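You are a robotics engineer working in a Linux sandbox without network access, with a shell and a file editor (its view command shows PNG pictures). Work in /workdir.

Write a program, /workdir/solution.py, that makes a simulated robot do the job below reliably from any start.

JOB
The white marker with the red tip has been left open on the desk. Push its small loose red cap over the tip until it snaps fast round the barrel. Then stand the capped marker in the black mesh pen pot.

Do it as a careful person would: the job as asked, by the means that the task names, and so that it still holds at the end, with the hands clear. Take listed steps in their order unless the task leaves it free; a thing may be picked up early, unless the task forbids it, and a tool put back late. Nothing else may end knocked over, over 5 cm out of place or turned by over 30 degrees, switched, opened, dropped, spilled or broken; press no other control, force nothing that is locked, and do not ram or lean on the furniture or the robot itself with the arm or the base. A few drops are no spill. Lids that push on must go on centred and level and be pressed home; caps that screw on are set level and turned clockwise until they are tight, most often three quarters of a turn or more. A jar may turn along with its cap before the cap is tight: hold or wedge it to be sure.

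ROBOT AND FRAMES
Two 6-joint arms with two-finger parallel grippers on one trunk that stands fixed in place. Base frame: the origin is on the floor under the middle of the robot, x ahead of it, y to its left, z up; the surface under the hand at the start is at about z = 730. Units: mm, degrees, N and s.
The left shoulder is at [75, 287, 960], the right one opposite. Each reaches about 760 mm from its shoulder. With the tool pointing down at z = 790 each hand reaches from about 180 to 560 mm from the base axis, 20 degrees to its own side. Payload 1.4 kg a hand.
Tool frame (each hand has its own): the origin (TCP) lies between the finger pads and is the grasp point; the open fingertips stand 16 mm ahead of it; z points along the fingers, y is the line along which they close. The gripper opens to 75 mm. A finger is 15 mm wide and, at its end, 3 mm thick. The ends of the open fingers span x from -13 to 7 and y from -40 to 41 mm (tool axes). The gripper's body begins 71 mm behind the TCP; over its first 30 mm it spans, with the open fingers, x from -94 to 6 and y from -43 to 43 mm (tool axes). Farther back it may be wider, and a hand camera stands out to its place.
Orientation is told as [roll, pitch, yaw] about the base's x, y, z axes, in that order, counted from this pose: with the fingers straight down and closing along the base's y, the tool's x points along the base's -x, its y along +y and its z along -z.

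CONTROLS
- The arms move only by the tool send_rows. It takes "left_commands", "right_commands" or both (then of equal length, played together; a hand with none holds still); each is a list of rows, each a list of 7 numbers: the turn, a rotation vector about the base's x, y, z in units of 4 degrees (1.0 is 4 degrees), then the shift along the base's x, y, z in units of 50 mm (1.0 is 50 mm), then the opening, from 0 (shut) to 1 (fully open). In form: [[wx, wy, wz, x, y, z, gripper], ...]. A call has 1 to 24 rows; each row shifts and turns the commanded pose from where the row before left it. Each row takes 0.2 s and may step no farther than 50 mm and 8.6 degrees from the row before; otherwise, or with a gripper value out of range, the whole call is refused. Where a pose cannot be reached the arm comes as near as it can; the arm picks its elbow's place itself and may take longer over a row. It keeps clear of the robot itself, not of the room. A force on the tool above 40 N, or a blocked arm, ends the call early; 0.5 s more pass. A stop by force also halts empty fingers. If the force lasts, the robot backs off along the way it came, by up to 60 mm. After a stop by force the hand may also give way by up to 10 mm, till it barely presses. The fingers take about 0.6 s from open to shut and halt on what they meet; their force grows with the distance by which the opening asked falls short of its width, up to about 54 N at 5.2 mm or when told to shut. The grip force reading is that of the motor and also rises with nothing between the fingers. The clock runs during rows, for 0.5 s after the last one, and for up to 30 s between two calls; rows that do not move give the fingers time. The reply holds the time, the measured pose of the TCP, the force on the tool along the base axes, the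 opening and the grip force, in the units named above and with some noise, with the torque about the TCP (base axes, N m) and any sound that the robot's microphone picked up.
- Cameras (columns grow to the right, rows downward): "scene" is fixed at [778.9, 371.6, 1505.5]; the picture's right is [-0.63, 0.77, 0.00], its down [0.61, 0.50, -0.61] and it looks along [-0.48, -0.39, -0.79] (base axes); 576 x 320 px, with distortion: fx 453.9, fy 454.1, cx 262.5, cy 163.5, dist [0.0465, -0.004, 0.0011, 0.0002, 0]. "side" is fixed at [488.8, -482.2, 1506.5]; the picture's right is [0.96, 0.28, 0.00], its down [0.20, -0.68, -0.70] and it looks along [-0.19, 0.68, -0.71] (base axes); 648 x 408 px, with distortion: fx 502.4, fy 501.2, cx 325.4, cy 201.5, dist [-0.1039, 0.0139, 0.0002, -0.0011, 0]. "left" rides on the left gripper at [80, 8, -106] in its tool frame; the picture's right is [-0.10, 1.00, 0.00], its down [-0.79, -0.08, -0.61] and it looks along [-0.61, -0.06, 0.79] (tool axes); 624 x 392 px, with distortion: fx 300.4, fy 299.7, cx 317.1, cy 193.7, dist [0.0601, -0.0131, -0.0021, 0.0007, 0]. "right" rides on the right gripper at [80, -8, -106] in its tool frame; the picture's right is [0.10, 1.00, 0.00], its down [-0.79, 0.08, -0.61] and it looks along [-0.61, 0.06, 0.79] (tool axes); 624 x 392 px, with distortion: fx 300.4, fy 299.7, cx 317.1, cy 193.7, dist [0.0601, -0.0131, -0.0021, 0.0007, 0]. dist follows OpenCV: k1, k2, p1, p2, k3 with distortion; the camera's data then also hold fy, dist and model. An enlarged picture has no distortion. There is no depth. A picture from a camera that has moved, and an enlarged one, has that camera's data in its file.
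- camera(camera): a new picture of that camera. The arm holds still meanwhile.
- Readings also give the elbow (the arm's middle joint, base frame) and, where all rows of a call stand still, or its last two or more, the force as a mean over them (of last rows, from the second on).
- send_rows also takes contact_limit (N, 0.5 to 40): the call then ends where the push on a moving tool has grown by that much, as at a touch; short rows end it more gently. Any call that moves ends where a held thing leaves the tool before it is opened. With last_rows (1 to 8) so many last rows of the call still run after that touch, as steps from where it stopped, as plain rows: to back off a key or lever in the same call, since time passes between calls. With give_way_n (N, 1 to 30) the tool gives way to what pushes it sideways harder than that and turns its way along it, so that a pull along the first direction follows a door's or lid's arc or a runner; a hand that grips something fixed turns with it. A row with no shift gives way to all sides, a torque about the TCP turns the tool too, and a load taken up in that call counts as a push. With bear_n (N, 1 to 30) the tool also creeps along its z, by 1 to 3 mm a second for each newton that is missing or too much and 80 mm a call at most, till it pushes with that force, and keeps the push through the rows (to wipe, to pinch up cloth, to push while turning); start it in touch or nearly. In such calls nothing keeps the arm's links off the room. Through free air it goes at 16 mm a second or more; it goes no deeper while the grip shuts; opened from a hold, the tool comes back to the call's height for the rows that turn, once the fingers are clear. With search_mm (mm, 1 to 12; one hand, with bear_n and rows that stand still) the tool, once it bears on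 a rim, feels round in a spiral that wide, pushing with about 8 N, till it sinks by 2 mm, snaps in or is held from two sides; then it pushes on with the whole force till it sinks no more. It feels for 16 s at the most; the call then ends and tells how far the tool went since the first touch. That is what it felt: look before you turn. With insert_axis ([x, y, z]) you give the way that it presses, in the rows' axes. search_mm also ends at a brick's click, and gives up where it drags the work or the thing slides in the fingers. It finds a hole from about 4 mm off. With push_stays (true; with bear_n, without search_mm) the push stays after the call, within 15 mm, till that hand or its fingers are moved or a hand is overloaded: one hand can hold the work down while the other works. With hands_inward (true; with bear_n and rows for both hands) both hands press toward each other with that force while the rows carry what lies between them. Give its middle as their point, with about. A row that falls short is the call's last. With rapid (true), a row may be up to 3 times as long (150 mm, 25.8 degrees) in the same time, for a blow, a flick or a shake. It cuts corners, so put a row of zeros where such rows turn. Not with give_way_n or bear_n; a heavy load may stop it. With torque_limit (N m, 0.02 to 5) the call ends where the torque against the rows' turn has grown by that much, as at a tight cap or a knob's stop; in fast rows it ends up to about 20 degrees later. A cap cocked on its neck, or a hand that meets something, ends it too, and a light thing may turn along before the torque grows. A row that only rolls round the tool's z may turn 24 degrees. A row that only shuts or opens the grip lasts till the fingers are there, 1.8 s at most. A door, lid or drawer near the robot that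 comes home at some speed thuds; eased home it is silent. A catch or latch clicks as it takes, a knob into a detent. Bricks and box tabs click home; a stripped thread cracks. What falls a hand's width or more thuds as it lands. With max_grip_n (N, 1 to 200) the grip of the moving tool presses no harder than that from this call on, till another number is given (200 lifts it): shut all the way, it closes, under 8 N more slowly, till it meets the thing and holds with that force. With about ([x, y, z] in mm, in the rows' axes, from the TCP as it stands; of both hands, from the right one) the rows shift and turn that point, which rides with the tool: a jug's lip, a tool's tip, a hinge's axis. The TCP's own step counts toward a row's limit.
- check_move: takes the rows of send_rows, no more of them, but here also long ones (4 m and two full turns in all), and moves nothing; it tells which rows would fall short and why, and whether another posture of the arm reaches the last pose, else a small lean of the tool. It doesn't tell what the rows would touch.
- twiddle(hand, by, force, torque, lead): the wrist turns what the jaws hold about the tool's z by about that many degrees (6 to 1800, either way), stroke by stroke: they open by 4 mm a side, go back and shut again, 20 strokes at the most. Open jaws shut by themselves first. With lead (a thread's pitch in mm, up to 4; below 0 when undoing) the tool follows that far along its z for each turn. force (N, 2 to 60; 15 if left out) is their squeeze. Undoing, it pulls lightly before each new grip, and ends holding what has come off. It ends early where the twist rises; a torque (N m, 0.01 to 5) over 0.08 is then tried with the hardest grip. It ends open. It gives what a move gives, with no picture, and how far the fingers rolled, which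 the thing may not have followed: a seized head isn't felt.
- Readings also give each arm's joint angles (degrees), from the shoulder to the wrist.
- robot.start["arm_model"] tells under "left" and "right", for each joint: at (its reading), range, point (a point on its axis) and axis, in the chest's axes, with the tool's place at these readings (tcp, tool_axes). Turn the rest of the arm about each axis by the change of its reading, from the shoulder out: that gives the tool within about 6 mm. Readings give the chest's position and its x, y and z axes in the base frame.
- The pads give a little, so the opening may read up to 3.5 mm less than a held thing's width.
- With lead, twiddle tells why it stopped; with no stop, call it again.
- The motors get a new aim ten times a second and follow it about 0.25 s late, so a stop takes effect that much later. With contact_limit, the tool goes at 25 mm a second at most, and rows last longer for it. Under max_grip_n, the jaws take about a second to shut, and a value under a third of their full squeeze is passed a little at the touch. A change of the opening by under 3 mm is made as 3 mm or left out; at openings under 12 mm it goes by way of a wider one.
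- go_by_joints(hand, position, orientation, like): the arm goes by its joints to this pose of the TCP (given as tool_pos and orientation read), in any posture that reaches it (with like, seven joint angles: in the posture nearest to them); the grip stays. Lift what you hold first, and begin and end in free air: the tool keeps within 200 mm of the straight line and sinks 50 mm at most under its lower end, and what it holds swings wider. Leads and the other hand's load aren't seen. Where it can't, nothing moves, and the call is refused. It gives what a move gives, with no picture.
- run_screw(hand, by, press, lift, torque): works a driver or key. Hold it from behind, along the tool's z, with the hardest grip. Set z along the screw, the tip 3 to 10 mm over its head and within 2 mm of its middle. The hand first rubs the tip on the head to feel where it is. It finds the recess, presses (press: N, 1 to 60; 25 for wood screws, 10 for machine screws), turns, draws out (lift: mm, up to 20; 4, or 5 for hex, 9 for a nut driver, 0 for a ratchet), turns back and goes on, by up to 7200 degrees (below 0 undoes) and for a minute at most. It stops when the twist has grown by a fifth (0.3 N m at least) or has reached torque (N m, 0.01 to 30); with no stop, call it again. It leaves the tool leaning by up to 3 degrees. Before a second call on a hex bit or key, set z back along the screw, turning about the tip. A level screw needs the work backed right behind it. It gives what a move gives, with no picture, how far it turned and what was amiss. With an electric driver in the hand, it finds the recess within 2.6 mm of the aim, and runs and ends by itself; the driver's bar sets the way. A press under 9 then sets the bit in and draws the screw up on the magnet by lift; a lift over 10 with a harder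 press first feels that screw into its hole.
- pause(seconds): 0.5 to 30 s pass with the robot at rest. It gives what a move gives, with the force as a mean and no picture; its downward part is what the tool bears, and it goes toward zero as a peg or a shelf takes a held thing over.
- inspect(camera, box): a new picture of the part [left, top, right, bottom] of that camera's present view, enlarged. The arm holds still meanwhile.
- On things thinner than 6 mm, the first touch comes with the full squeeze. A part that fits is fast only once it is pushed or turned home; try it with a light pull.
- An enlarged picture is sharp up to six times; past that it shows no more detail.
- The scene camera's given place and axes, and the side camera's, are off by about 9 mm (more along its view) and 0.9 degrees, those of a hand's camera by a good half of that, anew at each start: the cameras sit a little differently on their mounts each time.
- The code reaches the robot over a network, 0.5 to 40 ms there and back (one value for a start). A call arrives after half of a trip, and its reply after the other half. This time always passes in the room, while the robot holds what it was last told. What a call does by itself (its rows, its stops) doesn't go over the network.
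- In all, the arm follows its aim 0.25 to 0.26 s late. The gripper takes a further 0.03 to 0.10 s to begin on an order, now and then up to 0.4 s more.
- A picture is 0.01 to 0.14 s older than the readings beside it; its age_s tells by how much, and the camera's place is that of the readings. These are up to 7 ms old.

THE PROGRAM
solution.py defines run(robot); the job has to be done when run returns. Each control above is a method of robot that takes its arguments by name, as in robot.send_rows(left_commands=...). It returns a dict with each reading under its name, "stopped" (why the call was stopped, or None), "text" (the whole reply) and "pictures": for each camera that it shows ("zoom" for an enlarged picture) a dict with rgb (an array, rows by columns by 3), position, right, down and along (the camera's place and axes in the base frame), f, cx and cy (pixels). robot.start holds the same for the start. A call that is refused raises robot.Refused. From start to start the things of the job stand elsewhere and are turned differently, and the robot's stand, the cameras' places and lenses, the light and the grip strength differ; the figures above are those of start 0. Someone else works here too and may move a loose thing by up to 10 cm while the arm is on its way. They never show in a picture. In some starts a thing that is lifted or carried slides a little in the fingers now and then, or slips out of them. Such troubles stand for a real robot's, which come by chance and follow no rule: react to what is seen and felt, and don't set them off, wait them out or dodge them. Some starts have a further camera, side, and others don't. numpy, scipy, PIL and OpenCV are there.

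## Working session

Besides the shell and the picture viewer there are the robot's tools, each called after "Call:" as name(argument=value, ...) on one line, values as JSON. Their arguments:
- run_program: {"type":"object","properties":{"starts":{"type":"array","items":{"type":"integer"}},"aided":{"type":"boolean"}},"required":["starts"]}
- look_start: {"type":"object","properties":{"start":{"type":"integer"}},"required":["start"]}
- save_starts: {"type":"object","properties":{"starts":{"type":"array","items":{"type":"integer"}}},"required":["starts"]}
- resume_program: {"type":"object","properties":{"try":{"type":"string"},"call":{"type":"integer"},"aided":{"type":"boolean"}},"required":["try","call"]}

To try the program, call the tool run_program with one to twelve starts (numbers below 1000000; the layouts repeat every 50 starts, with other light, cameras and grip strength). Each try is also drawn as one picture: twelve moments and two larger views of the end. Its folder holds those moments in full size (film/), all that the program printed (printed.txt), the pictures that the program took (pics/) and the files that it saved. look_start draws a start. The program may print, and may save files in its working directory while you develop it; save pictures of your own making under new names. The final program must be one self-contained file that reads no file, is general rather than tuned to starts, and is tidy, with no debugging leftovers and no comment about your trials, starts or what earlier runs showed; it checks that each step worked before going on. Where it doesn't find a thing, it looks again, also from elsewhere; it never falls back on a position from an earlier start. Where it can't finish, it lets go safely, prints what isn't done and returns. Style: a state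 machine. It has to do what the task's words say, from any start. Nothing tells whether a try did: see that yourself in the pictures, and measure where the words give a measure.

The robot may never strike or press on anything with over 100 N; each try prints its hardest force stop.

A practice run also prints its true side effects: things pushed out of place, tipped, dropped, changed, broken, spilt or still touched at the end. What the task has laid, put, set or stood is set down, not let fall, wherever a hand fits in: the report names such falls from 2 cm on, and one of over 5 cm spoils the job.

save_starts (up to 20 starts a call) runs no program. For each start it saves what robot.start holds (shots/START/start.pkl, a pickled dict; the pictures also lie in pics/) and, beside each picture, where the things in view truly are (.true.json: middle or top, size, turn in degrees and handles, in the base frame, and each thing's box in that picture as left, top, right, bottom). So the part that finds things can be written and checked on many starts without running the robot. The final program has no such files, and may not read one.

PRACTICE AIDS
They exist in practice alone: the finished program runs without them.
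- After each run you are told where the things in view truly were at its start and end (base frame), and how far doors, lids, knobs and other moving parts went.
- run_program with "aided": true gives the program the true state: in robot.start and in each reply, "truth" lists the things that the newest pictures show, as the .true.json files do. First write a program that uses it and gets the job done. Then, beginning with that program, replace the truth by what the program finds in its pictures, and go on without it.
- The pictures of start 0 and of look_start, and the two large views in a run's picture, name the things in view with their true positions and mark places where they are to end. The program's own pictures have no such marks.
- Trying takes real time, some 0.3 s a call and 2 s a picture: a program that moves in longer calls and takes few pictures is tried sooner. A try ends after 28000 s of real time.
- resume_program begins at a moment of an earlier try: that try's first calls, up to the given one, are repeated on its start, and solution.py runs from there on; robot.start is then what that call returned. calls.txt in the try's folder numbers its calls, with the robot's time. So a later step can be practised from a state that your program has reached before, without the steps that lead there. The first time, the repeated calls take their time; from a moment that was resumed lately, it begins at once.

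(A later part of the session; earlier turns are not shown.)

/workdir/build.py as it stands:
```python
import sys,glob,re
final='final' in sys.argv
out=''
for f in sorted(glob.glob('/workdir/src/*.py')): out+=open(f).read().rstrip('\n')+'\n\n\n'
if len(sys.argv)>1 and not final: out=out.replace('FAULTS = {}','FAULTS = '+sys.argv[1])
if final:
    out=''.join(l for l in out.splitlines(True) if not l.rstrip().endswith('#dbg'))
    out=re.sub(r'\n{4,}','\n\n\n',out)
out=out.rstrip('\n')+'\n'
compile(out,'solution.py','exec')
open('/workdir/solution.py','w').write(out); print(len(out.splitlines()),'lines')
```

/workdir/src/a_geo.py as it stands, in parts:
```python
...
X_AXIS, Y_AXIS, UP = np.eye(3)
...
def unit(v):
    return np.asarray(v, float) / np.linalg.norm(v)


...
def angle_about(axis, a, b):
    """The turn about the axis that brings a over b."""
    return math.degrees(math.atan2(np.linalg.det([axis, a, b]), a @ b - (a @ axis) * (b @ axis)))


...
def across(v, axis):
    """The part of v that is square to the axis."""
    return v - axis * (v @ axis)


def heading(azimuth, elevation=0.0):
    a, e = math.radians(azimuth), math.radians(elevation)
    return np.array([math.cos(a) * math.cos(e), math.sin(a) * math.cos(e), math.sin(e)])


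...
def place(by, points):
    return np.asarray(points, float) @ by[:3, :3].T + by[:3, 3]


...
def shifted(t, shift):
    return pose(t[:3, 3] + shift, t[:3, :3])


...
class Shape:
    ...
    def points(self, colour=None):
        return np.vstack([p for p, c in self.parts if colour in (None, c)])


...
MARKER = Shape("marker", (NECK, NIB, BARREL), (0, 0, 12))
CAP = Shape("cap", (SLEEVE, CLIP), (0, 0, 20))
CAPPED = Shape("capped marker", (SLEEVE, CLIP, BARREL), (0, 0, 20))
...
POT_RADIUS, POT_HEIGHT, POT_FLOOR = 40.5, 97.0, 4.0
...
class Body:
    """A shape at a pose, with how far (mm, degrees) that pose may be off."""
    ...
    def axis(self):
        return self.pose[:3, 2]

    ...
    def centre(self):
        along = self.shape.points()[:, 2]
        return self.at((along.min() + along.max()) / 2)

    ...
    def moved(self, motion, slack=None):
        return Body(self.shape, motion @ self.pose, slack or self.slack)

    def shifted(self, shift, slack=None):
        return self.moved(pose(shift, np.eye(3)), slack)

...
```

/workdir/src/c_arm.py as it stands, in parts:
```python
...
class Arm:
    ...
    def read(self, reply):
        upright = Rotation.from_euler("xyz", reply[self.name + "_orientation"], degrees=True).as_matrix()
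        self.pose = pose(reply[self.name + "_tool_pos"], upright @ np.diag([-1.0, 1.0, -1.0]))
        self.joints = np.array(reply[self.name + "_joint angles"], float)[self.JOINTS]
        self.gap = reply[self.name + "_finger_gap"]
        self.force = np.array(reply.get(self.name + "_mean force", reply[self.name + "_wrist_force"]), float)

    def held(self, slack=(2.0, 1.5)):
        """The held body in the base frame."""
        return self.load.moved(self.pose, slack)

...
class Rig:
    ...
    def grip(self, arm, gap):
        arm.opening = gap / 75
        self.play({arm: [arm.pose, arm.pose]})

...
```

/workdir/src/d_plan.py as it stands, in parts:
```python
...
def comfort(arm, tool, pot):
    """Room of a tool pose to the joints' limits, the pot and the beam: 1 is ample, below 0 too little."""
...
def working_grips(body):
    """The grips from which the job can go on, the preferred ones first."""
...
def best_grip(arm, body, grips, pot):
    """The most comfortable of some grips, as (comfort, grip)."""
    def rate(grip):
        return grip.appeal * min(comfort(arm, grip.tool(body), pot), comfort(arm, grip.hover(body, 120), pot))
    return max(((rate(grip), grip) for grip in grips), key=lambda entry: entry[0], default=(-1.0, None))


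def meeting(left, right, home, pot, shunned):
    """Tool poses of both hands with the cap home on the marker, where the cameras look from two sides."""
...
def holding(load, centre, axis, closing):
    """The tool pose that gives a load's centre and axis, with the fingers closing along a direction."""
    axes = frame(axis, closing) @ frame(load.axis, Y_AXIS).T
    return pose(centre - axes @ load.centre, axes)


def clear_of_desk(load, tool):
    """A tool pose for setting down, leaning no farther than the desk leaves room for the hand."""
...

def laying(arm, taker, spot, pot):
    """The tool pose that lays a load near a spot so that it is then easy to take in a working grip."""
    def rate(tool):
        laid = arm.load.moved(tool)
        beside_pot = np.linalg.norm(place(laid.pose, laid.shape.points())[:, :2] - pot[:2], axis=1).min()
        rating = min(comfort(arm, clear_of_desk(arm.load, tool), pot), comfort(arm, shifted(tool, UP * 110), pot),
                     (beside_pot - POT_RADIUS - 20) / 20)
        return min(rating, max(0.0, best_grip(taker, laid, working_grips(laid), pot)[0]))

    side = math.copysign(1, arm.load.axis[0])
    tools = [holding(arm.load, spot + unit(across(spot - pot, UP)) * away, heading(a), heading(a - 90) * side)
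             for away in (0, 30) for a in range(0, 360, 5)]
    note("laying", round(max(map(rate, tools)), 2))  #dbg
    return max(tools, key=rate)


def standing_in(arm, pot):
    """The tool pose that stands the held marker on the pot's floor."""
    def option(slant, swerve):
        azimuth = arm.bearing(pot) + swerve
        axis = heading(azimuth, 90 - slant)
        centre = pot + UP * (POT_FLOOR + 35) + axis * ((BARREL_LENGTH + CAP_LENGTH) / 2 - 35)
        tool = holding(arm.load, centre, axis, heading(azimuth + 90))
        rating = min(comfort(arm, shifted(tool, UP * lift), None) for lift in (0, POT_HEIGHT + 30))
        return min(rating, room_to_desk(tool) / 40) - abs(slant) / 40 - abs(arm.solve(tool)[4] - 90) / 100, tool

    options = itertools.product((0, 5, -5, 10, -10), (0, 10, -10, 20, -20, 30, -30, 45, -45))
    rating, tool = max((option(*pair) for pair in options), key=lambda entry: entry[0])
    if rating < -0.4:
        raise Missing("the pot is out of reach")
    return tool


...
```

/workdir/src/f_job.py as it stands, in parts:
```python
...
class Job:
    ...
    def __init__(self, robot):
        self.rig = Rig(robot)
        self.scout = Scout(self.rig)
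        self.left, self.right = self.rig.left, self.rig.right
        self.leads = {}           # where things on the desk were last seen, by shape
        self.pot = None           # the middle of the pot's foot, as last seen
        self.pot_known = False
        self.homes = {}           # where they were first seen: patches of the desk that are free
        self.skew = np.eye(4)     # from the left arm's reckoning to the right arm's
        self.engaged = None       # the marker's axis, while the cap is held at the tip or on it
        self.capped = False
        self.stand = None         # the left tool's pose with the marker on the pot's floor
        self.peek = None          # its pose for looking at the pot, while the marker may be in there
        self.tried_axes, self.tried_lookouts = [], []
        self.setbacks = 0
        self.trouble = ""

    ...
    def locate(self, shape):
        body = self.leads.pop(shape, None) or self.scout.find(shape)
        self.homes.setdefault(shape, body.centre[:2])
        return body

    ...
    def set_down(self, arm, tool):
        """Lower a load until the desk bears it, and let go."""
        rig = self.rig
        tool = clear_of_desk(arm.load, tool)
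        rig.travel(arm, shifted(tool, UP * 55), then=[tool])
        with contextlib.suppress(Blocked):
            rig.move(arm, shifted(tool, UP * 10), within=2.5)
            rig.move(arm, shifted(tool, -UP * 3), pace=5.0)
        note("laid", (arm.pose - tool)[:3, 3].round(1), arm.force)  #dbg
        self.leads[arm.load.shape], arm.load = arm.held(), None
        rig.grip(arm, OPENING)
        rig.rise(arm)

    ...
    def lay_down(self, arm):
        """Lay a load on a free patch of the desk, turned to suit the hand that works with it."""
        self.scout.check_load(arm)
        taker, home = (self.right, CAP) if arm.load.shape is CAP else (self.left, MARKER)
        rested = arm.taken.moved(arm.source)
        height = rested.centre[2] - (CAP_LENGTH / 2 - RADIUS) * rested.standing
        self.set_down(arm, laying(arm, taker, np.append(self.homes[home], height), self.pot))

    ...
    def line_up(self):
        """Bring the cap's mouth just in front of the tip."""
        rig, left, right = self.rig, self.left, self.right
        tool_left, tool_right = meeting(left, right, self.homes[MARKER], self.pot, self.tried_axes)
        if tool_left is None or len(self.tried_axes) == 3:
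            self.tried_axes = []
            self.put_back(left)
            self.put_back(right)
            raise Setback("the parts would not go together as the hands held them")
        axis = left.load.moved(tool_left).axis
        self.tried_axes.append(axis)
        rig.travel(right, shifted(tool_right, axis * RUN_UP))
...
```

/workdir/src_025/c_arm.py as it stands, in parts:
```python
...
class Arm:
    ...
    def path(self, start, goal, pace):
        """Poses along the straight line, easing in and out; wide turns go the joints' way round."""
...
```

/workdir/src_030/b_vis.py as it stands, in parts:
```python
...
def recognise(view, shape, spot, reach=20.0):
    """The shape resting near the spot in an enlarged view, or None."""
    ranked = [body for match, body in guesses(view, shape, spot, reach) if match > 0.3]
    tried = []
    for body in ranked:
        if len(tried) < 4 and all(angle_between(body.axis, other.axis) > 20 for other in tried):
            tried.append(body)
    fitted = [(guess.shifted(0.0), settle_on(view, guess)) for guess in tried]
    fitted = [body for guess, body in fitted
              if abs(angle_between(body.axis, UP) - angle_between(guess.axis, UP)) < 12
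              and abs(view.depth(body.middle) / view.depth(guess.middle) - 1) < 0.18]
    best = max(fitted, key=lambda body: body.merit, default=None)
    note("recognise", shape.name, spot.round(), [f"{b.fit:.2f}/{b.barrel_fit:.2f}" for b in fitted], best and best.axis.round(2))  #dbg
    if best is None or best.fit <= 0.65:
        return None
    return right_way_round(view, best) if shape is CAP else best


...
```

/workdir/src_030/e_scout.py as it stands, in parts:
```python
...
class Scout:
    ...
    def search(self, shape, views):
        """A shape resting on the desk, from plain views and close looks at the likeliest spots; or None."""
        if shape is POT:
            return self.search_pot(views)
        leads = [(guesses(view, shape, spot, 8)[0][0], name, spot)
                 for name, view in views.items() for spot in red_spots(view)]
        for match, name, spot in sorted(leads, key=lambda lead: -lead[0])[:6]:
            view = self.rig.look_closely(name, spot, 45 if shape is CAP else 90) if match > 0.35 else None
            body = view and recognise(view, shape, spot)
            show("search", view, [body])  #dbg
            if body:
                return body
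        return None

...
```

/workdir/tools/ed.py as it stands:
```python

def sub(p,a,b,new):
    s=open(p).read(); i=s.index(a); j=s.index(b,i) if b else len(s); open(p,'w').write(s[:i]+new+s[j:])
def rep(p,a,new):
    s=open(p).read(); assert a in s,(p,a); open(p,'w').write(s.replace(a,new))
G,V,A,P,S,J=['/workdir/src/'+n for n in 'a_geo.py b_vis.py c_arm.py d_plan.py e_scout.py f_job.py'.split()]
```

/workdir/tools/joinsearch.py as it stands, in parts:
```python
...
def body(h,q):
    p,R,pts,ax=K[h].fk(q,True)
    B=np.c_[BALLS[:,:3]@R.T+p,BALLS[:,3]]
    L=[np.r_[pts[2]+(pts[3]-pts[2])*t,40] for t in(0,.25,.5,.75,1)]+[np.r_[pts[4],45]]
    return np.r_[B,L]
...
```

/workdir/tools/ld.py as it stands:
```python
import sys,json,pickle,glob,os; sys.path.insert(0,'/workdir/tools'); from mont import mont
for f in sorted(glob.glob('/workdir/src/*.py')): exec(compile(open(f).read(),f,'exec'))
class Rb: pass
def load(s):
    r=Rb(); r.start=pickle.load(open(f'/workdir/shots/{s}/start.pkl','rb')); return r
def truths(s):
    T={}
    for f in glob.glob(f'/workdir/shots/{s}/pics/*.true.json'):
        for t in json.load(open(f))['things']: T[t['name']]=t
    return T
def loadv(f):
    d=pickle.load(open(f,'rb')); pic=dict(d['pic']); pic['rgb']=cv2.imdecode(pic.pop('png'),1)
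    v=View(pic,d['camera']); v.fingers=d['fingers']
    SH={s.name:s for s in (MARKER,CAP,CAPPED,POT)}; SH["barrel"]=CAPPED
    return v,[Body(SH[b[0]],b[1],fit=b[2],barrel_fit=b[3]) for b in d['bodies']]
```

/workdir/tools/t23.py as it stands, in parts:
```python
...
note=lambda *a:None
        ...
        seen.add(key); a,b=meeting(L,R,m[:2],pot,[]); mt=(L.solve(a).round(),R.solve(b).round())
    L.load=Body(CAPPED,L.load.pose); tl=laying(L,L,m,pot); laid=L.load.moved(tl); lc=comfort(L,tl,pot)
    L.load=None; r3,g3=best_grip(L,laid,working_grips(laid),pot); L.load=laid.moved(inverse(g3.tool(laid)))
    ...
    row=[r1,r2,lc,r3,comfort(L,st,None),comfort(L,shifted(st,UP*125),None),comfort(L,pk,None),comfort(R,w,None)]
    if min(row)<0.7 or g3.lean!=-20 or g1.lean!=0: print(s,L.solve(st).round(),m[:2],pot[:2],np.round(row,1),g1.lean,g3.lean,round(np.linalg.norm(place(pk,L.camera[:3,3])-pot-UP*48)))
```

View /workdir/runs/034_start85/film.png

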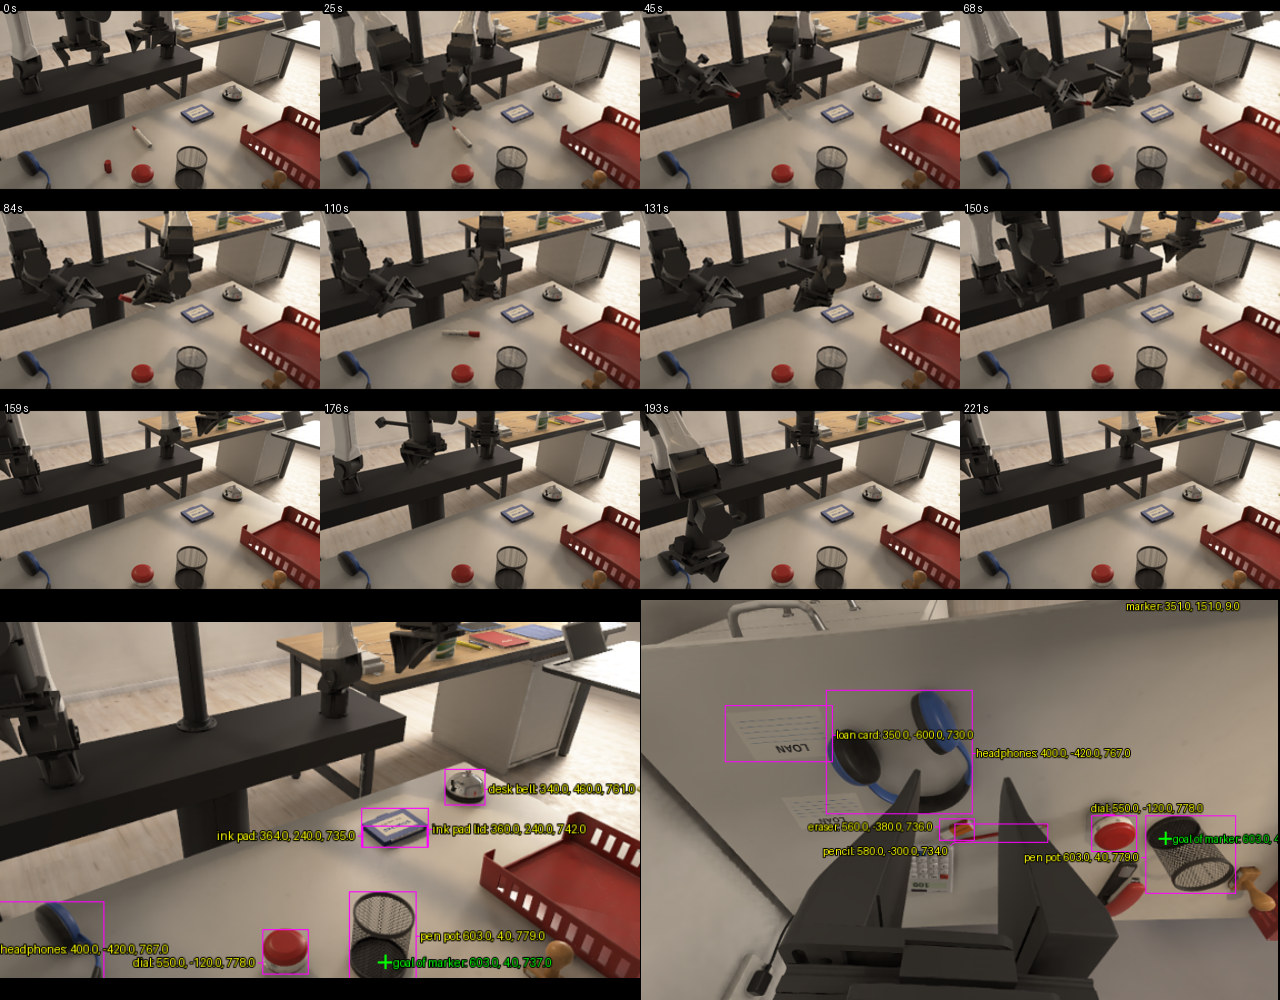

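```bash
cd /workdir && cat > tools/t29.py <<'EOF'
exec(open('/workdir/tools/ld.py').read())
import re
for d in sorted(glob.glob('/workdir/runs/0[23]*')):
    if not os.path.exists(d+'/log.txt'): continue
    L=open(d+'/log.txt').read().splitlines()
    if any(l.startswith('FAULT') for l in L): continue
    files=sorted(glob.glob(d+'/v*_sight.pkl')); ns=0; st=''; last=None
    for i,l in enumerate(L):
        if l.startswith('=='): st=l.split()[1]
        if l.startswith('sight'):
            ns+=1
            if st.startswith('take'): last=ns
        if l.startswith('STOP') and 'left the tool' in l and last:
            try: b=pickle.load(open(files[last-1],'rb'))['bodies'][0]
            except Exception as e: continue
            SH={s.name:s for s in (MARKER,CAP,CAPPED)}; B=Body(SH.get(b[0],CAPPED),b[1])
            nxt=[m for m in L[i:i+25] if m.startswith('recognise') and max([float(x) for x in re.findall(r"'([\d.]+)/",m)] or [0])>0.8]
            if nxt:
                v=re.findall(r'\[([-\d. ]+)\]',nxt[0]); p=np.array(v[0].split(),float); ax=np.array(v[-1].split(),float)
                c=p-ax*{'marker':43,'capped marker':47,'cap':0}[B.shape.name]
                out=f"-> {c[:2].round()} d {(c-B.centre)[:2].round()} {np.linalg.norm((c-B.centre)[:2]):.0f}"
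            else: out='LOST'
            print(os.path.basename(d),st,l.split()[4],B.shape.name,B.centre[:2].round(),round(angle_about(UP,X_AXIS,B.axis)),out)
EOF
python3 tools/t29.py; grep -h "^recognise" runs/0[23]*/log.txt | python3 -c "
import sys,re
from collections import defaultdict
for l in sys.stdin:
    name=re.match(r'recognise (\D+) \[',l).group(1)
    f=[(float(a),float(b)) for a,b in re.findall(r\"'([\d.]+)/([\d.]+)'\",l)]
    if not f: continue
    b=max(f,key=lambda t:t[0]+0.35*t[1])
    if b[0]>0.6 and (b[0]<0.86 or (name!='cap' and b[1]<0.35)): print(name,re.search(r'\[[^\]]*\]',l).group(0),b)
" | sort | uniq | head -70
```

```text
021_start16 turn_round 24 marker [315.  29.] 179 -> [366.  11.] d [ 51. -18.] 54
021_start18 take_capped 9 capped marker [368.  20.] 40 -> [367.  38.] d [-1. 18.] 18
029_start39 line_up 10 marker [365.  22.] 178 -> [367.   2.] d [  2. -20.] 20
029_start39 take_capped 8 capped marker [366.  26.] 55 -> [310.  56.] d [-56.  30.] 63
029_start47 take_capped 7 capped marker [382.  90.] 56 -> [323. 113.] d [-60.  22.] 64
029_start48 take_capped 10 capped marker [301. -21.] 40 -> [306.   6.] d [ 5. 27.] 27
029_start48 carry_to_pot 11 capped marker [306.   8.] 39 LOST
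030_start49 take_marker 7 marker [415.  23.] 179 -> [439.  33.] d [24. 10.] 26
030_start50 take_capped 7 capped marker [314.  28.] 40 -> [236.  91.] d [-78.  64.] 101
030_start53 take_marker 8 marker [417. -22.] 178 -> [409. -15.] d [-8.  8.] 11
030_start56 turn_round 20 marker [389.  -2.] 50 -> [350. -20.] d [-39. -18.] 43
032_start61 turn_round 6 marker [413.  28.] 179 -> [427.   4.] d [ 14. -23.] 27
032_start62 take_capped 7 capped marker [315.  12.] -120 -> [300.  28.] d [-15.  17.] 22
032_start66 line_up 12 marker [315.  31.] 179 -> [411.  30.] d [96. -0.] 96
033_start73 take_capped 6 capped marker [377.  71.] -155 -> [377.  71.] d [0. 0.] 0
033_start77 take_marker 6 marker [311.  74.] -178 -> [310.  71.] d [-1. -3.] 3
033_start77 take_capped 8 capped marker [325.  59.] 45 -> [304.  79.] d [-20.  21.] 29
033_start77 take_capped 6 capped marker [292.  91.] 45 -> [297.  80.] d [  6. -10.] 12
034_start83 line_up 18 marker [364.  24.] -179 -> [434.  75.] d [70. 51.] 87
034_start85 take_capped 8 capped marker [351. -10.] 52 LOST
034_start86 turn_round 11 marker [415.  17.] -176 -> [376.  47.] d [-39.  30.] 49
034_start89 take_cap 10 cap [ 452. -133.] -44 -> [ 425. -246.] d [ -27. -113.] 117
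034_start89 carry_to_pot 12 capped marker [365.  28.] 54 LOST
034_start91 take_capped 6 capped marker [355. -18.] -145 -> [381. -40.] d [ 26. -22.] 34
034_start91 take_capped 10 capped marker [378. -49.] -145 -> [406. -77.] d [ 27. -28.] 39
cap [ 613. -367.  744.] (0.64, 0.0)
capped marker [ 512. -317.  744.] (0.64, 0.0)
capped marker [ 552. -363.  744.] (0.67, 0.0)
capped marker [ 569. -322.  744.] (0.68, 0.0)
capped marker [ 569. -322.  744.] (0.7, 0.0)
capped marker [ 569. -322.  744.] (0.78, 0.0)
capped marker [ 569. -322.  744.] (0.8, 0.0)
capped marker [327. 116. 744.] (0.85, 0.85)
capped marker [334. 115. 744.] (0.77, 0.85)
capped marker [337.  95. 744.] (0.81, 0.51)
capped marker [402.  69. 744.] (0.83, 0.84)
capped marker [655. 269. 744.] (0.72, 0.48)
capped marker [657. 270. 744.] (0.64, 0.53)
marker [ 342. -130.  744.] (0.62, 0.02)
marker [265. -63. 744.] (0.75, 0.87)
marker [299. -33. 744.] (0.81, 0.64)
marker [373.   9. 744.] (0.94, 0.17)
marker [387. -21. 744.] (0.94, 0.13)
```

```bash
cd /workdir && cat > /tmp/e.py <<'EOF'
exec(open('/workdir/tools/ed.py').read())
rep(V,'''    if best is None or best.fit <= 0.65:
''','''    if best is None or best.merit < (0.78 if shape is CAP else 0.92):
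''')
rep(S,'key=lambda lead: -lead[0])[:6]','key=lambda lead: -lead[0])[:8]')
sub(P,'def laying','def standing_in','''def laying(arm, taker, home, height, pot):
    """The tool pose that lays a load where a thing first was, so that it is then easy to take in a working grip.

    What is round may roll, so it goes as far in from the desk's near edge as that thing reached.
    """
    def option(inward, away, azimuth):
        spot = home.centre + across(home.axis, UP) * math.copysign(inward, home.axis[0])
        spot = np.append(spot[:2] + unit(spot[:2] - pot[:2]) * away, height)
        tool = holding(arm.load, spot, heading(azimuth), heading(azimuth - math.copysign(90, arm.load.axis[0])))
        laid = arm.load.moved(tool)
        beside_pot = np.linalg.norm(place(laid.pose, laid.shape.points())[:, :2] - pot[:2], axis=1).min()
        rating = min(comfort(arm, clear_of_desk(arm.load, tool), pot), comfort(arm, shifted(tool, UP * 110), pot),
                     (beside_pot - POT_RADIUS - 20) / 20)
        if rating > 0:
            rating = min(rating, max(0.0, best_grip(taker, laid, working_grips(laid), pot)[0]))
        return rating * (1 + (spot[0] - home.centre[0]) / 150 - away / 600 - laid.axis[0] / 20), tool

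    options = itertools.product((0, 30, 55), (0, 30), range(0, 360, 5))
    return max((option(*triple) for triple in options), key=lambda entry: entry[0])[1]


''')
rep(J,"self.homes = {}           # where they were first seen: patches of the desk that are free","self.homes = {}           # the things as they were first seen, on patches of the desk that are free")
rep(J,"self.homes.setdefault(shape, body.centre[:2])","self.homes.setdefault(shape, body)")
rep(J,"laying(arm, taker, np.append(self.homes[home], height), self.pot))","laying(arm, taker, self.homes[home], height, self.pot))")
rep(J,"meeting(left, right, self.homes[MARKER], self.pot","meeting(left, right, self.homes[MARKER].centre, self.pot")
rep(J,'''        note("laid", (arm.pose''','''        note("laid", arm.held().centre.round(), arm.held().axis.round(2), (arm.pose''')
EOF
python3 /tmp/e.py && python3 build.py && sed -i 's/tl=laying(L,L,m,pot)/t0=time.time(); tl=laying(L,L,mk,739.,pot); dt=time.time()-t0/; s/if min(row)<0.7 or g3.lean!=-20 or g1.lean!=0: print(s,L.solve(st).round(),/print(s,(laid.centre-m)[:2].round(),round(angle_about(UP,X_AXIS,laid.axis)),round(dt,1),/' tools/t23.py && python3 tools/t23.py | cut -c1-130
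```

```text
1710 lines
0 [55. -0.] -155 0.7 [317.  29.] [565. 198.] [1. 1. 1. 1. 1. 1. 1. 1.] 0 -20 378
1 [55. -0.] -155 0.7 [316. -21.] [478. 136.] [1.  1.  1.  1.  1.  1.  1.  0.9] 0 -20 378
2 [0. 0.] -150 0.7 [417.  29.] [630.  76.] [1. 1. 1. 1. 1. 1. 1. 1.] 0 -20 378
3 [0. 0.] 75 0.5 [416. -21.] [553.   8.] [0.8 1.  1.  0.9 1.  1.  1.  1. ] 10 -20 378
4 [55. -0.] -150 0.7 [367.  29.] [621. 153.] [1. 1. 1. 1. 1. 1. 1. 1.] 0 -20 378
5 [-0.  0.] 80 0.5 [367.  29.] [499.  55.] [0.6 1.  1.  0.9 1.  1.  1.  1. ] 10 -30 378
6 [30.  0.] -145 0.7 [366. -21.] [626.  30.] [1. 1. 1. 1. 1. 1. 1. 1.] 0 -20 378
7 [30.  0.] -145 0.7 [366. -21.] [614.  88.] [1. 1. 1. 1. 1. 1. 1. 1.] 0 -20 378
8 [0. 0.] -150 0.6 [417.  29.] [649. 217.] [1. 1. 1. 1. 1. 1. 1. 1.] 0 -20 378
9 [55.  0.] -155 0.7 [317.  79.] [645. 193.] [1. 1. 1. 1. 1. 1. 1. 1.] 0 -20 378
10 [30.  0.] -145 0.5 [366. -21.] [458. 180.] [1. 1. 1. 1. 1. 1. 1. 1.] 0 -20 378
11 [0. 0.] -150 0.7 [417.  29.] [645.  58.] [1. 1. 1. 1. 1. 1. 1. 1.] 0 -20 378
12 [ 38. -25.] -140 0.8 [317.  29.] [459. 156.] [1. 1. 1. 1. 1. 1. 1. 1.] 0 -20 378
13 [55. -0.] -155 0.8 [316. -21.] [640.  47.] [1. 1. 1. 1. 1. 1. 1. 1.] 0 -20 378
14 [30.  0.] -145 0.6 [366. -21.] [465. 176.] [1.  1.  1.  1.  1.  1.  1.  0.5] 0 -20 378
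15 [55. -0.] -150 0.8 [367.  29.] [594. 191.] [1. 1. 1. 1. 1. 1. 1. 1.] 0 -20 378
16 [55. -0.] -155 0.8 [316.  29.] [562. 169.] [1. 1. 1. 1. 1. 1. 1. 1.] 0 -20 378
17 [ 10. -22.] -160 0.5 [366.  29.] [467. 107.] [0.3 1.  0.8 1.  1.  1.  1.  1. ] 15 -20 378
18 [55. -0.] -150 0.9 [367.  29.] [622.  42.] [1. 1. 1. 1. 1. 1. 1. 1.] 0 -20 378
19 [55.  0.] -155 0.8 [316.  79.] [516. 284.] [1. 1. 1. 1. 1. 1. 1. 1.] 0 -20 378
20 [30.  0.] -145 0.8 [366. -21.] [622.   4.] [1. 1. 1. 1. 1. 1. 1. 1.] 0 -20 378
21 [55.  0.] -145 0.8 [366.  79.] [476. 270.] [1. 1. 1. 1. 1. 1. 1. 1.] 0 -20 378
22 [30.  0.] -145 0.7 [366. -21.] [486. 174.] [1. 1. 1. 1. 1. 1. 1. 1.] 0 -20 378
23 [55.  0.] -145 0.9 [367.  79.] [528. 257.] [1. 1. 1. 1. 1. 1. 1. 1.] 0 -20 378
24 [0. 0.] -155 0.6 [416. -21.] [722.  90.] [0.9 1.  1.  1.  1.  1.  1.  0.9] 10 -20 417
25 [30.  0.] -145 0.7 [366. -21.] [471. 130.] [1. 1. 1. 1. 1. 1. 1. 1.] 0 -20 378
26 [ 14. -25.] -150 0.7 [417.  29.] [522. 143.] [0.9 1.  1.  1.  1.  1.  1.  0.9] 10 -20 378
27 [55.  0.] -155 0.8 [317.  79.] [551. 131.] [1. 1. 1. 1. 1. 1. 1. 1.] 0 -20 378
28 [55. -0.] -150 0.8 [366.  29.] [684. 101.] [1. 1. 1. 1. 1. 1. 1. 1.] 0 -20 417
29 [30.  0.] -150 0.9 [366.  79.] [535. 189.] [1. 1. 1. 1. 1. 1. 1. 1.] 0 -20 378
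30 [55. -0.] 80 0.9 [366.  29.] [565.  93.] [1.  1.  1.  0.9 1.  1.  1.  1. ] 0 -20 378
31 [55. -0.] -155 0.8 [317.  29.] [578. 140.] [1. 1. 1. 1. 1. 1. 1. 1.] 0 -20 378
32 [55. -0.] -150 0.9 [367.  29.] [628. 247.] [1. 1. 1. 1. 1. 1. 1. 1.] 0 -20 378
33 [55. -0.] 80 0.9 [367.  29.] [569.  91.] [1. 1. 1. 1. 1. 1. 1. 1.] 0 -20 378
34 [30.  0.] -145 0.8 [366. -21.] [643.  39.] [1.  1.  1.  1.  1.  1.  1.  0.9] 0 -20 378
35 [30.  0.] -145 0.8 [366. -21.] [603.   4.] [1. 1. 1. 1. 1. 1. 1. 1.] 0 -20 378
36 [0. 0.] -150 0.7 [417.  29.] [640. 238.] [1. 1. 1. 1. 1. 1. 1. 1.] 0 -20 378
37 [55. -0.] -150 0.8 [367.  29.] [565. 136.] [1. 1. 1. 1. 1. 1. 1. 1.] 0 -20 378
38 [55. -0.] -155 0.8 [316.  29.] [530. 152.] [1. 1. 1. 1. 1. 1. 1. 1.] 0 -20 378
39 [55. -0.] -150 0.9 [367.  29.] [643.  79.] [1. 1. 1. 1. 1. 1. 1. 1.] 0 -20 378
40 [30.  0.] -145 0.7 [366. -21.] [535. 163.] [1. 1. 1. 1. 1. 1. 1. 1.] 0 -20 378
41 [ 11. -23.] -160 0.6 [366. -21.] [477.  80.] [0.9 1.  1.  1.  1.  1.  1.  1. ] 10 -20 378
42 [0. 0.] -150 0.6 [417.  29.] [557.  83.] [0.9 1.  1.  1.  1.  1.  1.  0.9] 10 -20 378
43 [55. -0.] -150 0.9 [367.  29.] [695. 147.] [1.  1.  1.  1.  1.  1.  1.  0.9] 0 -20 417
44 [ 37. -24.] -155 0.8 [366.  29.] [506. 142.] [1.  1.  1.  1.  1.  1.  1.  0.9] 0 -20 378
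45 [55. -0.] -150 0.9 [367.  29.] [589. 115.] [1. 1. 1. 1. 1. 1. 1. 1.] 0 -20 378
46 [0. 0.] -135 0.7 [417.  29.] [524. 152.] [1. 1. 1. 1. 1. 1. 1. 1.] 0 -20 378
47 [55.  0.] -145 0.8 [367.  79.] [626. 210.] [1. 1. 1. 1. 1. 1. 1. 1.] 0 -20 378
48 [55. -0.] -155 0.8 [316. -21.] [660.  88.] [1. 1. 1. 1. 1. 1. 1. 1.] 0 -20 378
49 [0. 0.] -140 0.7 [417.  29.] [521. 162.] [1. 1. 1. 1. 1. 1. 1. 1.] 0 -20 378
```

```bash
cd /workdir && ls && wc -l src/*.py solution.py && python3 build.py && python3 -c "import ast;ast.parse(open('solution.py').read());print('ok')" && cat tools/rep.py
```

```text
build.py
pics
runs
shots
solution.py
src
src_021
src_025
src_027
src_030
start0
tools
viz
   221 src/a_geo.py
   416 src/b_vis.py
   320 src/c_arm.py
   199 src/d_plan.py
   149 src/e_scout.py
   370 src/f_job.py
    29 src/z_dbg.py
  1710 solution.py
  3414 total
1710 lines
ok
import sys,glob,os,re
ds=sorted(glob.glob('/workdir/runs/*'),key=lambda d:(d.split('/')[-1][:3],int(d.split('start')[-1])))[-int(sys.argv[1]):]
for d in ds:
    L=open(d+'/log.txt').read().splitlines() if os.path.exists(d+'/log.txt') else []
    P=open(d+'/printed.txt').read().strip().splitlines()
    f=[float(re.search(r'sight \D+ ([\d.]+)',l).group(1)) for l in L if l.startswith('sight')]
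    sn=[l.split()[1] for l in L if l.startswith('ramp') and 'snap' in l][:1]
    jf=[max(eval(l[l.rindex('['):])) for l in L if l.startswith('joint')]
    pf=[l.split(']')[1].split()[0] for l in L if l.startswith('pot')]
    T=[]
    for l in L:
        if l.startswith('TRUE'):
            t={n:c for n,c,_ in eval(l[5:])}
            if 'marker' in t and 'pen pot' in t: T.append([round(a-b) for a,b in zip(t['marker'],t['pen pot'])])
    print(os.path.basename(d),'|',P[-1][:150].replace(': the capped marker stands in the pot.','') if P else '','| sight',sorted(f)[:2],'joint',jf,'snap',*sn,'pot',*pf,T or '','over',*[l.split()[1]+'/'+l.split()[2] for l in L if l.startswith('over')],'|',' ; '.join(l[7:] for l in L if l.startswith('in pot')))
    st=''
    for l in L:
        if l.startswith('=='): st=l.split()[1]
        if l.startswith(('SETBACK','STOP','MISSES','FAULT','SHORT')) or (l.startswith('held') and (float(re.search(r'\] ([\d.]+) in',l).group(1))>7 or float(re.search(r'held \D+ ([\d.]+)',l).group(1))<0.65)) or (l.startswith('TEXT') and l!="TEXT ['heard: snap']"): print('    ',st,l[:170])
```

```bash
cd /workdir && cat src/f_job.py
```

```text
# --------------------------------------------------------------------- job

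class Job:
    """The job as a state machine: each state is a method that returns the next state."""
    MOST_SETBACKS = 14

    def __init__(self, robot):
        self.rig = Rig(robot)
        self.scout = Scout(self.rig)
        self.left, self.right = self.rig.left, self.rig.right
        self.leads = {}           # where things on the desk were last seen, by shape
        self.pot = None           # the middle of the pot's foot, as last seen
        self.pot_known = False
        self.homes = {}           # the things as they were first seen, on patches of the desk that are free
        self.skew = np.eye(4)     # from the left arm's reckoning to the right arm's
        self.engaged = None       # the marker's axis, while the cap is held at the tip or on it
        self.capped = False
        self.stand = None         # the left tool's pose with the marker on the pot's floor
        self.peek = None          # its pose for looking at the pot, while the marker may be in there
        self.tried_axes, self.tried_lookouts = [], []
        self.setbacks = 0
        self.trouble = ""

    def run(self):
        state = self.survey
        while state:
            note("==", state.__name__, self.rig.reply["t"])  #dbg
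            try:
                fault(self, state.__name__)  #dbg
                state = state()
            except (Setback, self.rig.robot.Refused) as setback:
                note("SETBACK", setback)  #dbg
                self.trouble = str(setback)
                self.setbacks += 5 if isinstance(setback, Missing) else 1
                state = self.recover

    # ---- states that steer

    def survey(self):
        rig = self.rig
        pictures = rig.robot.start["pictures"]
        for arm in rig.arms.values():
            rig.calibrate(arm, pictures[arm.name])
        views = {name: rig.view(name, picture) for name, picture in pictures.items()}
        self.leads = {shape: self.scout.search(shape, views) for shape in (MARKER, CAP, POT)}
        return self.choose

    def choose(self):
        """The next step, from what is done and what the hands hold."""
        if not self.pot_known:
            self.pot, self.pot_known = np.append(self.locate(POT).at(0)[:2], DESK), True
        if not self.capped:
            if not self.right.load:
                return self.take_cap
            return self.line_up if self.left.load else self.take_marker
        if not self.left.load:
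            return self.take_capped if self.peek is None else self.check_pot
        by_the_cap = place(inverse(self.left.load.pose), PAD)[2] > 5
        return self.carry_to_pot if by_the_cap else self.turn_round

    def recover(self):
        if self.setbacks > self.MOST_SETBACKS:
            return self.give_up
        self.draw_back()
        return self.choose

    def give_up(self):
        """Put down what is held, and tell what is left to do."""
        for step in (self.draw_back, lambda: self.put_back(self.right), lambda: self.put_back(self.left)):
            try:
                step()
            except (Setback, self.rig.robot.Refused) as setback:
                print(f"A hand could not be cleared: {setback}")
        undone = "" if self.capped else "the cap is not on the marker, and "
        print(f"Not done: {undone}the marker does not stand in the pot ({self.trouble}).")

    def draw_back(self):
        """Draw the hands apart and up."""
        rig = self.rig
        for arm in rig.arms.values():
            if not arm.load:
                rig.grip(arm, OPENING)
        if self.engaged is not None:
            axis, self.engaged = self.engaged, None
            rig.move(self.right, shifted(self.right.pose, axis * 65), pace=8.0)
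        for arm in rig.arms.values():
            rig.rise(arm)

    # ---- taking and laying down

    def take_cap(self):
        return self.fetch(self.right, CAP)

    def take_marker(self):
        return self.fetch(self.left, MARKER)

    def take_capped(self):
        return self.fetch(self.left, CAPPED)

    def turn_round(self):
        """Lay the capped marker down so that the same hand can take it by the cap."""
        self.lay_down(self.left)
        return self.choose

    def locate(self, shape):
        body = self.leads.pop(shape, None) or self.scout.find(shape)
        self.homes.setdefault(shape, body)
        return body

    def tell_ends(self, cap):
        """A lying cap as the right camera shows it from one end, which tells its mouth from its top."""
        rig, right = self.rig, self.right
        grip = best_grip(right, cap, handling_grips(cap, leans=(30, 15, 5)), self.pot)[1]
        rig.travel(right, right.within_limits(grip.hover(cap, 70)))
        cap = self.scout.search(CAP, {"right": rig.look("right")})
        if cap is None:
            raise Setback("the cap is no longer where it was seen")
        return cap

    def fetch(self, arm, shape):
        """Take a thing in a working grip; if it lies awkwardly for that, first move it."""
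        body = self.locate(shape)
        if shape is CAP and not body.standing:
            body = self.tell_ends(body)
        rating, grip = best_grip(arm, body, working_grips(body), self.pot)
        note("grip", round(rating, 2), grip and (grip.side.round(2), grip.lean))  #dbg
        if rating > 0:
            self.take(arm, body, grip)
            if shape is not CAPPED:
                self.check_grip(arm)
            return self.choose
        for helper in (arm, self.rig.other(arm)):
            rating, grip = best_grip(helper, body, handling_grips(body), self.pot)
            if rating > 0:
                self.put_back(helper)
                self.take(helper, body, grip)
                self.lay_down(helper)
                self.setbacks += 1
                return self.choose
        raise Missing(f"the {shape.name} lies where no hand can take it")

    def take(self, arm, body, grip):
        """Take a thing from the desk, looking at it anew at every stage of the way down."""
        rig = self.rig
        arm.opening = OPENING / 75
        rig.travel(arm, grip.hover(body, 120), then=[grip.hover(body, 60), grip.tool(body)])
        if not arm.calibrated:
            rig.calibrate(arm, rig.look(arm.name).picture)
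        for height, reach in ((120, 45), (60, 20), (20, 12), (6, 8), (6, 6), (6, 6)):
            if height < 120:
                rig.move(arm, grip.hover(body, height), within=None if height > 30 else 1.5)
            seen = self.scout.sight(arm, body, reach)
            if seen is None:
                raise Setback(f"the {body.shape.name} is no longer where it was seen")
            body = seen
            rig.make_way(rig.other(arm), [grip.hover(body, 60), grip.tool(body)])
            if height < 10 and distance(arm.pose, grip.hover(body, height)) < 2.5:
                break
        rig.move(arm, grip.tool(body), pace=6.0, within=2.0, corrections=3)
        miss = place(inverse(arm.pose), grip.tool(body)[:3, 3])  #dbg
        rig.grip(arm, 0)
        note("gap", arm.gap, rig.reply[arm.name + "_finger_force"], "miss", miss.round(1), round(twist(arm.pose, grip.tool(body)), 1), "F", arm.force)  #dbg
        if not 14 < arm.gap < 24:
            raise Setback(f"the fingers missed the {body.shape.name}")
        load = body.moved(inverse(arm.pose))
        arm.load = arm.taken = load.shifted(-Y_AXIS * load.at(grip.station)[1])
        arm.source = arm.pose
        rig.rise(arm)

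    def check_grip(self, arm):
        """Measure a held part anew; if it has slid far in the fingers, put it back to be taken again."""
        self.scout.check_load(arm)
        if arm.has_slid():
            name = arm.load.shape.name
            self.draw_back()
            self.put_back(arm)
            raise Setback(f"the {name} slid in the fingers")

    def set_down(self, arm, tool):
        """Lower a load until the desk bears it, and let go."""
        rig = self.rig
        tool = clear_of_desk(arm.load, tool)
        rig.travel(arm, shifted(tool, UP * 55), then=[tool])
        with contextlib.suppress(Blocked):
            rig.move(arm, shifted(tool, UP * 10), within=2.5)
            rig.move(arm, shifted(tool, -UP * 3), pace=5.0)
        note("laid", arm.held().centre.round(), arm.held().axis.round(2), (arm.pose - tool)[:3, 3].round(1), arm.force)  #dbg
        self.leads[arm.load.shape], arm.load = arm.held(), None
        rig.grip(arm, OPENING)
        rig.rise(arm)

    def put_back(self, arm):
        """Free a hand: stand its load where it stood, or lay it down."""
        if not arm.load:
            return
        rested = arm.taken.moved(arm.source)
        if rested.standing:
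            self.set_down(arm, holding(arm.load, rested.centre, rested.axis, arm.source[:3, 1]))
        else:
            self.lay_down(arm)

    def lay_down(self, arm):
        """Lay a load on a free patch of the desk, turned to suit the hand that works with it."""
        self.scout.check_load(arm)
        taker, home = (self.right, CAP) if arm.load.shape is CAP else (self.left, MARKER)
        rested = arm.taken.moved(arm.source)
        height = rested.centre[2] - (CAP_LENGTH / 2 - RADIUS) * rested.standing
        self.set_down(arm, laying(arm, taker, self.homes[home], height, self.pot))

    # ---- capping

    def line_up(self):
        """Bring the cap's mouth just in front of the tip."""
        rig, left, right = self.rig, self.left, self.right
        tool_left, tool_right = meeting(left, right, self.homes[MARKER].centre, self.pot, self.tried_axes)
        if tool_left is None or len(self.tried_axes) == 3:
            self.tried_axes = []
            self.put_back(left)
            self.put_back(right)
            raise Setback("the parts would not go together as the hands held them")
        axis = left.load.moved(tool_left).axis
        self.tried_axes.append(axis)
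        rig.travel(right, shifted(tool_right, axis * RUN_UP))
        rig.travel(left, tool_left, within=5.0)
        self.check_grip(left)
        self.engaged = axis
        rig.move(right, right.within_limits(standing_off(tool_right, axis)), within=4.0)
        self.check_grip(right)
        marker = self.scout.sight(right, left.held(), 30)
        if marker is None:
            raise Setback("the tip was not seen in front of the cap")
        self.skew = marker.pose @ inverse(left.held().pose)
        for gap, tolerance in ((42, 0.0), (36, 1.5), (36, 1.8), (36, 2.2), (36, 2.6), (36, 3.0)):
            self.bring_cap(gap)
            pair = self.scout.sight_joint(left.held((4.0, 4.0)).moved(self.skew))
            if pair:
                marker, cap = pair
                right.load, self.skew = cap.moved(inverse(right.pose)), marker.pose @ inverse(left.held().pose)
                if np.hypot(*self.cap_offset()[:2]) < tolerance:
                    return self.slide_on
            elif tolerance:
                raise Setback("the tip and the cap were not seen together")
        raise Setback("the cap would not line up with the tip")

    def slide_on(self):
        for gap, corrections in ((31, 3), (25, 2), (18, 1), (10, 0), (0, 0)):
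            self.bring_cap(gap, corrections)
            if self.cap_offset()[2] > gap + 8:
                raise Setback("the cap caught on the tip")
        return self.press_home

    def press_home(self):
        """Press harder until the cap snaps on, then try it with a light pull."""
        rig, left, right = self.rig, self.left, self.right
        joint, rest = left.held(), {left: left.pose, right: right.pose}

        def ramp(start, end):
            forces = [*np.linspace(start, end, 2 + int(abs(end - start) / 2)), end, end]
            rig.play({arm: [arm.pressing(tool, joint.at(0), joint.axis * force * arm.side) for force in forces]
                      for arm, tool in rest.items()})
            note("ramp", end, self.cap_offset().round(1), "moved", [((a.pose - t)[:3, 3] @ joint.pose[:3, :3]).round(1).tolist() for a, t in rest.items()], [round(twist(a.pose, t), 1) for a, t in rest.items()], "F", [round(a.force @ joint.axis, 1) for a in rest], rig.sounds)  #dbg
            return end

        rig.sounds, force = "", 0.0
        while "snap" not in rig.sounds and force < 22:
            force = ramp(force, max(7.0, force + 3))
        ramp(force, 0.0)
        seated = self.cap_offset()[2]
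        ramp(0.0, -3.0)
        given = self.cap_offset()[2] - seated
        ramp(-3.0, 0.0)
        if "snap" not in rig.sounds.rpartition("pop")[2] or seated > 6 or given > 7:
            raise Setback("the cap did not snap fast")
        return self.let_go_cap

    def let_go_cap(self):
        rig, left, right = self.rig, self.left, self.right
        cap = right.held()
        clip = inverse(self.skew @ left.pose)[:3, :3] @ cap.pose[:3, 1]
        left.load = Body(CAPPED, pose(left.load.at(0), frame(left.load.axis, clip)))
        right.load, self.capped, self.engaged = None, True, None
        rig.grip(right, OPENING)
        rig.move(right, shifted(right.pose, cap.axis * 70))
        return self.choose

    def cap_offset(self):
        """The cap's mouth in the marker's frame."""
        return place(inverse(self.skew @ self.left.held().pose), self.right.held().at(0))

    def bring_cap(self, gap, corrections=4):
        """Put the cap on the marker's axis, its mouth a gap from the shoulder."""
        marker, cap = self.left.held().moved(self.skew), self.right.held()
        rotation = turn(np.degrees(np.cross(cap.axis, marker.axis)))
        goal = swing(cap.at(0), rotation, marker.at(gap) - cap.at(0)) @ self.right.pose
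        self.rig.move(self.right, goal, pace=6.0, within=1.2, corrections=corrections)
        note("bring", gap, self.cap_offset().round(1), self.right.force, self.left.force)  #dbg

    # ---- standing it in the pot

    def carry_to_pot(self):
        """Hold the marker upright over the pot.

        The left camera measures the pot on the way but cannot see it from there, so the right
        camera watches that the pot stays where it is.
        """
        rig, scout, left, right = self.rig, self.scout, self.left, self.right
        above = UP * (POT_HEIGHT + 18)
        scout.check_load(left)
        stand = standing_in(left, self.pot)
        self.peek = peeking(left, self.pot, stand, self.tried_lookouts)
        swept = np.vstack([left.balls(p) for p in (*left.route(self.peek), shifted(stand, above), stand)])
        watch = watching(right, self.pot, swept, self.tried_lookouts)
        self.tried_lookouts += [self.peek, watch]
        right.opening = 1.0
        rig.travel(right, watch)
        rig.travel(left, self.peek)
        watched = scout.sight_pot("right", self.pot)
        pot = watched and scout.sight_pot("left", self.pot)
        if pot is None:
            self.pot_known = False
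            raise Setback("the pot is no longer where it was seen")
        self.pot = np.append(pot.at(0)[:2], DESK)
        stand = standing_in(left, pot.at(POT_HEIGHT) - UP * POT_HEIGHT)
        stood, skew = left.load.moved(stand), watched.at(POT_HEIGHT) - pot.at(POT_HEIGHT)
        rig.travel(left, shifted(stand, above + UP * 10))
        for _ in range(4):
            scout.check_load(left)
            stand = holding(left.load, stood.centre, stood.axis, stand[:3, 1])
            note("standing", left.solve(stand).round(), left.load.moved(stand).axis.round(2))  #dbg
            rig.move(left, shifted(stand, above), pace=10.0, within=2.5)
            offset = scout.sight_over_pot(watched, left.held().shifted(skew))
            if "truth" in rig.robot.start: note("TRUE", [(t["name"], t["centre"], t.get("tilt")) for t in rig.robot.camera(camera="right")["truth"] if t["name"] in ("marker", "marker cap", "pen pot")])  #dbg
            self.stand, stood, skew = shifted(stand, -offset), stood.shifted(-offset), skew + offset
            if np.linalg.norm(offset) < 8:
                return self.lower
        raise Setback("the marker would not line up with the pot")

    def lower(self):
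        """Lower the marker until the pot's floor bears it, and let go."""
        rig, left = self.rig, self.left
        for height in (80, 45, 14):
            rig.move(left, shifted(self.stand, UP * height), pace=10.0, within=4.0)
        stalls = 0
        for _ in range(9):
            before = left.pose[2, 3]
            rig.move(left, shifted(left.pose, -UP * 4), pace=5.0)
            note("low", (left.pose - self.stand)[:3, 3].round(1), left.force)  #dbg
            stalls = stalls + 1 if before - left.pose[2, 3] < 1.5 else 0
            if stalls == 2:
                break
        if "truth" in rig.robot.start: note("TRUE", [(t["name"], t["centre"], t.get("tilt")) for t in rig.robot.camera(camera="right")["truth"] if t["name"] in ("marker", "marker cap", "pen pot")])  #dbg
        left.load = None
        rig.grip(left, OPENING)
        rig.move(left, shifted(left.pose, UP * 20 - left.pose[:3, 2] * 75), pace=10.0)
        return self.check_pot

    def check_pot(self):
        """Take the hand away and look whether the marker stands in the pot; in doubt, also from above."""
        rig, left = self.rig, self.left
        for lookout in (self.peek, left.within_limits(viewpoint(left, self.pot, 160, 350, 0, 0, 8))):
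            rig.travel(left, lookout)
            if any(self.scout.stands_in_pot(name, self.pot) for name in ("left", "right", *rig.fixed)):
                print("Done: the capped marker stands in the pot.")
                return None
        self.peek = None
        raise Setback("the marker was not seen standing in the pot")


def run(robot):
    Job(robot).run()
```

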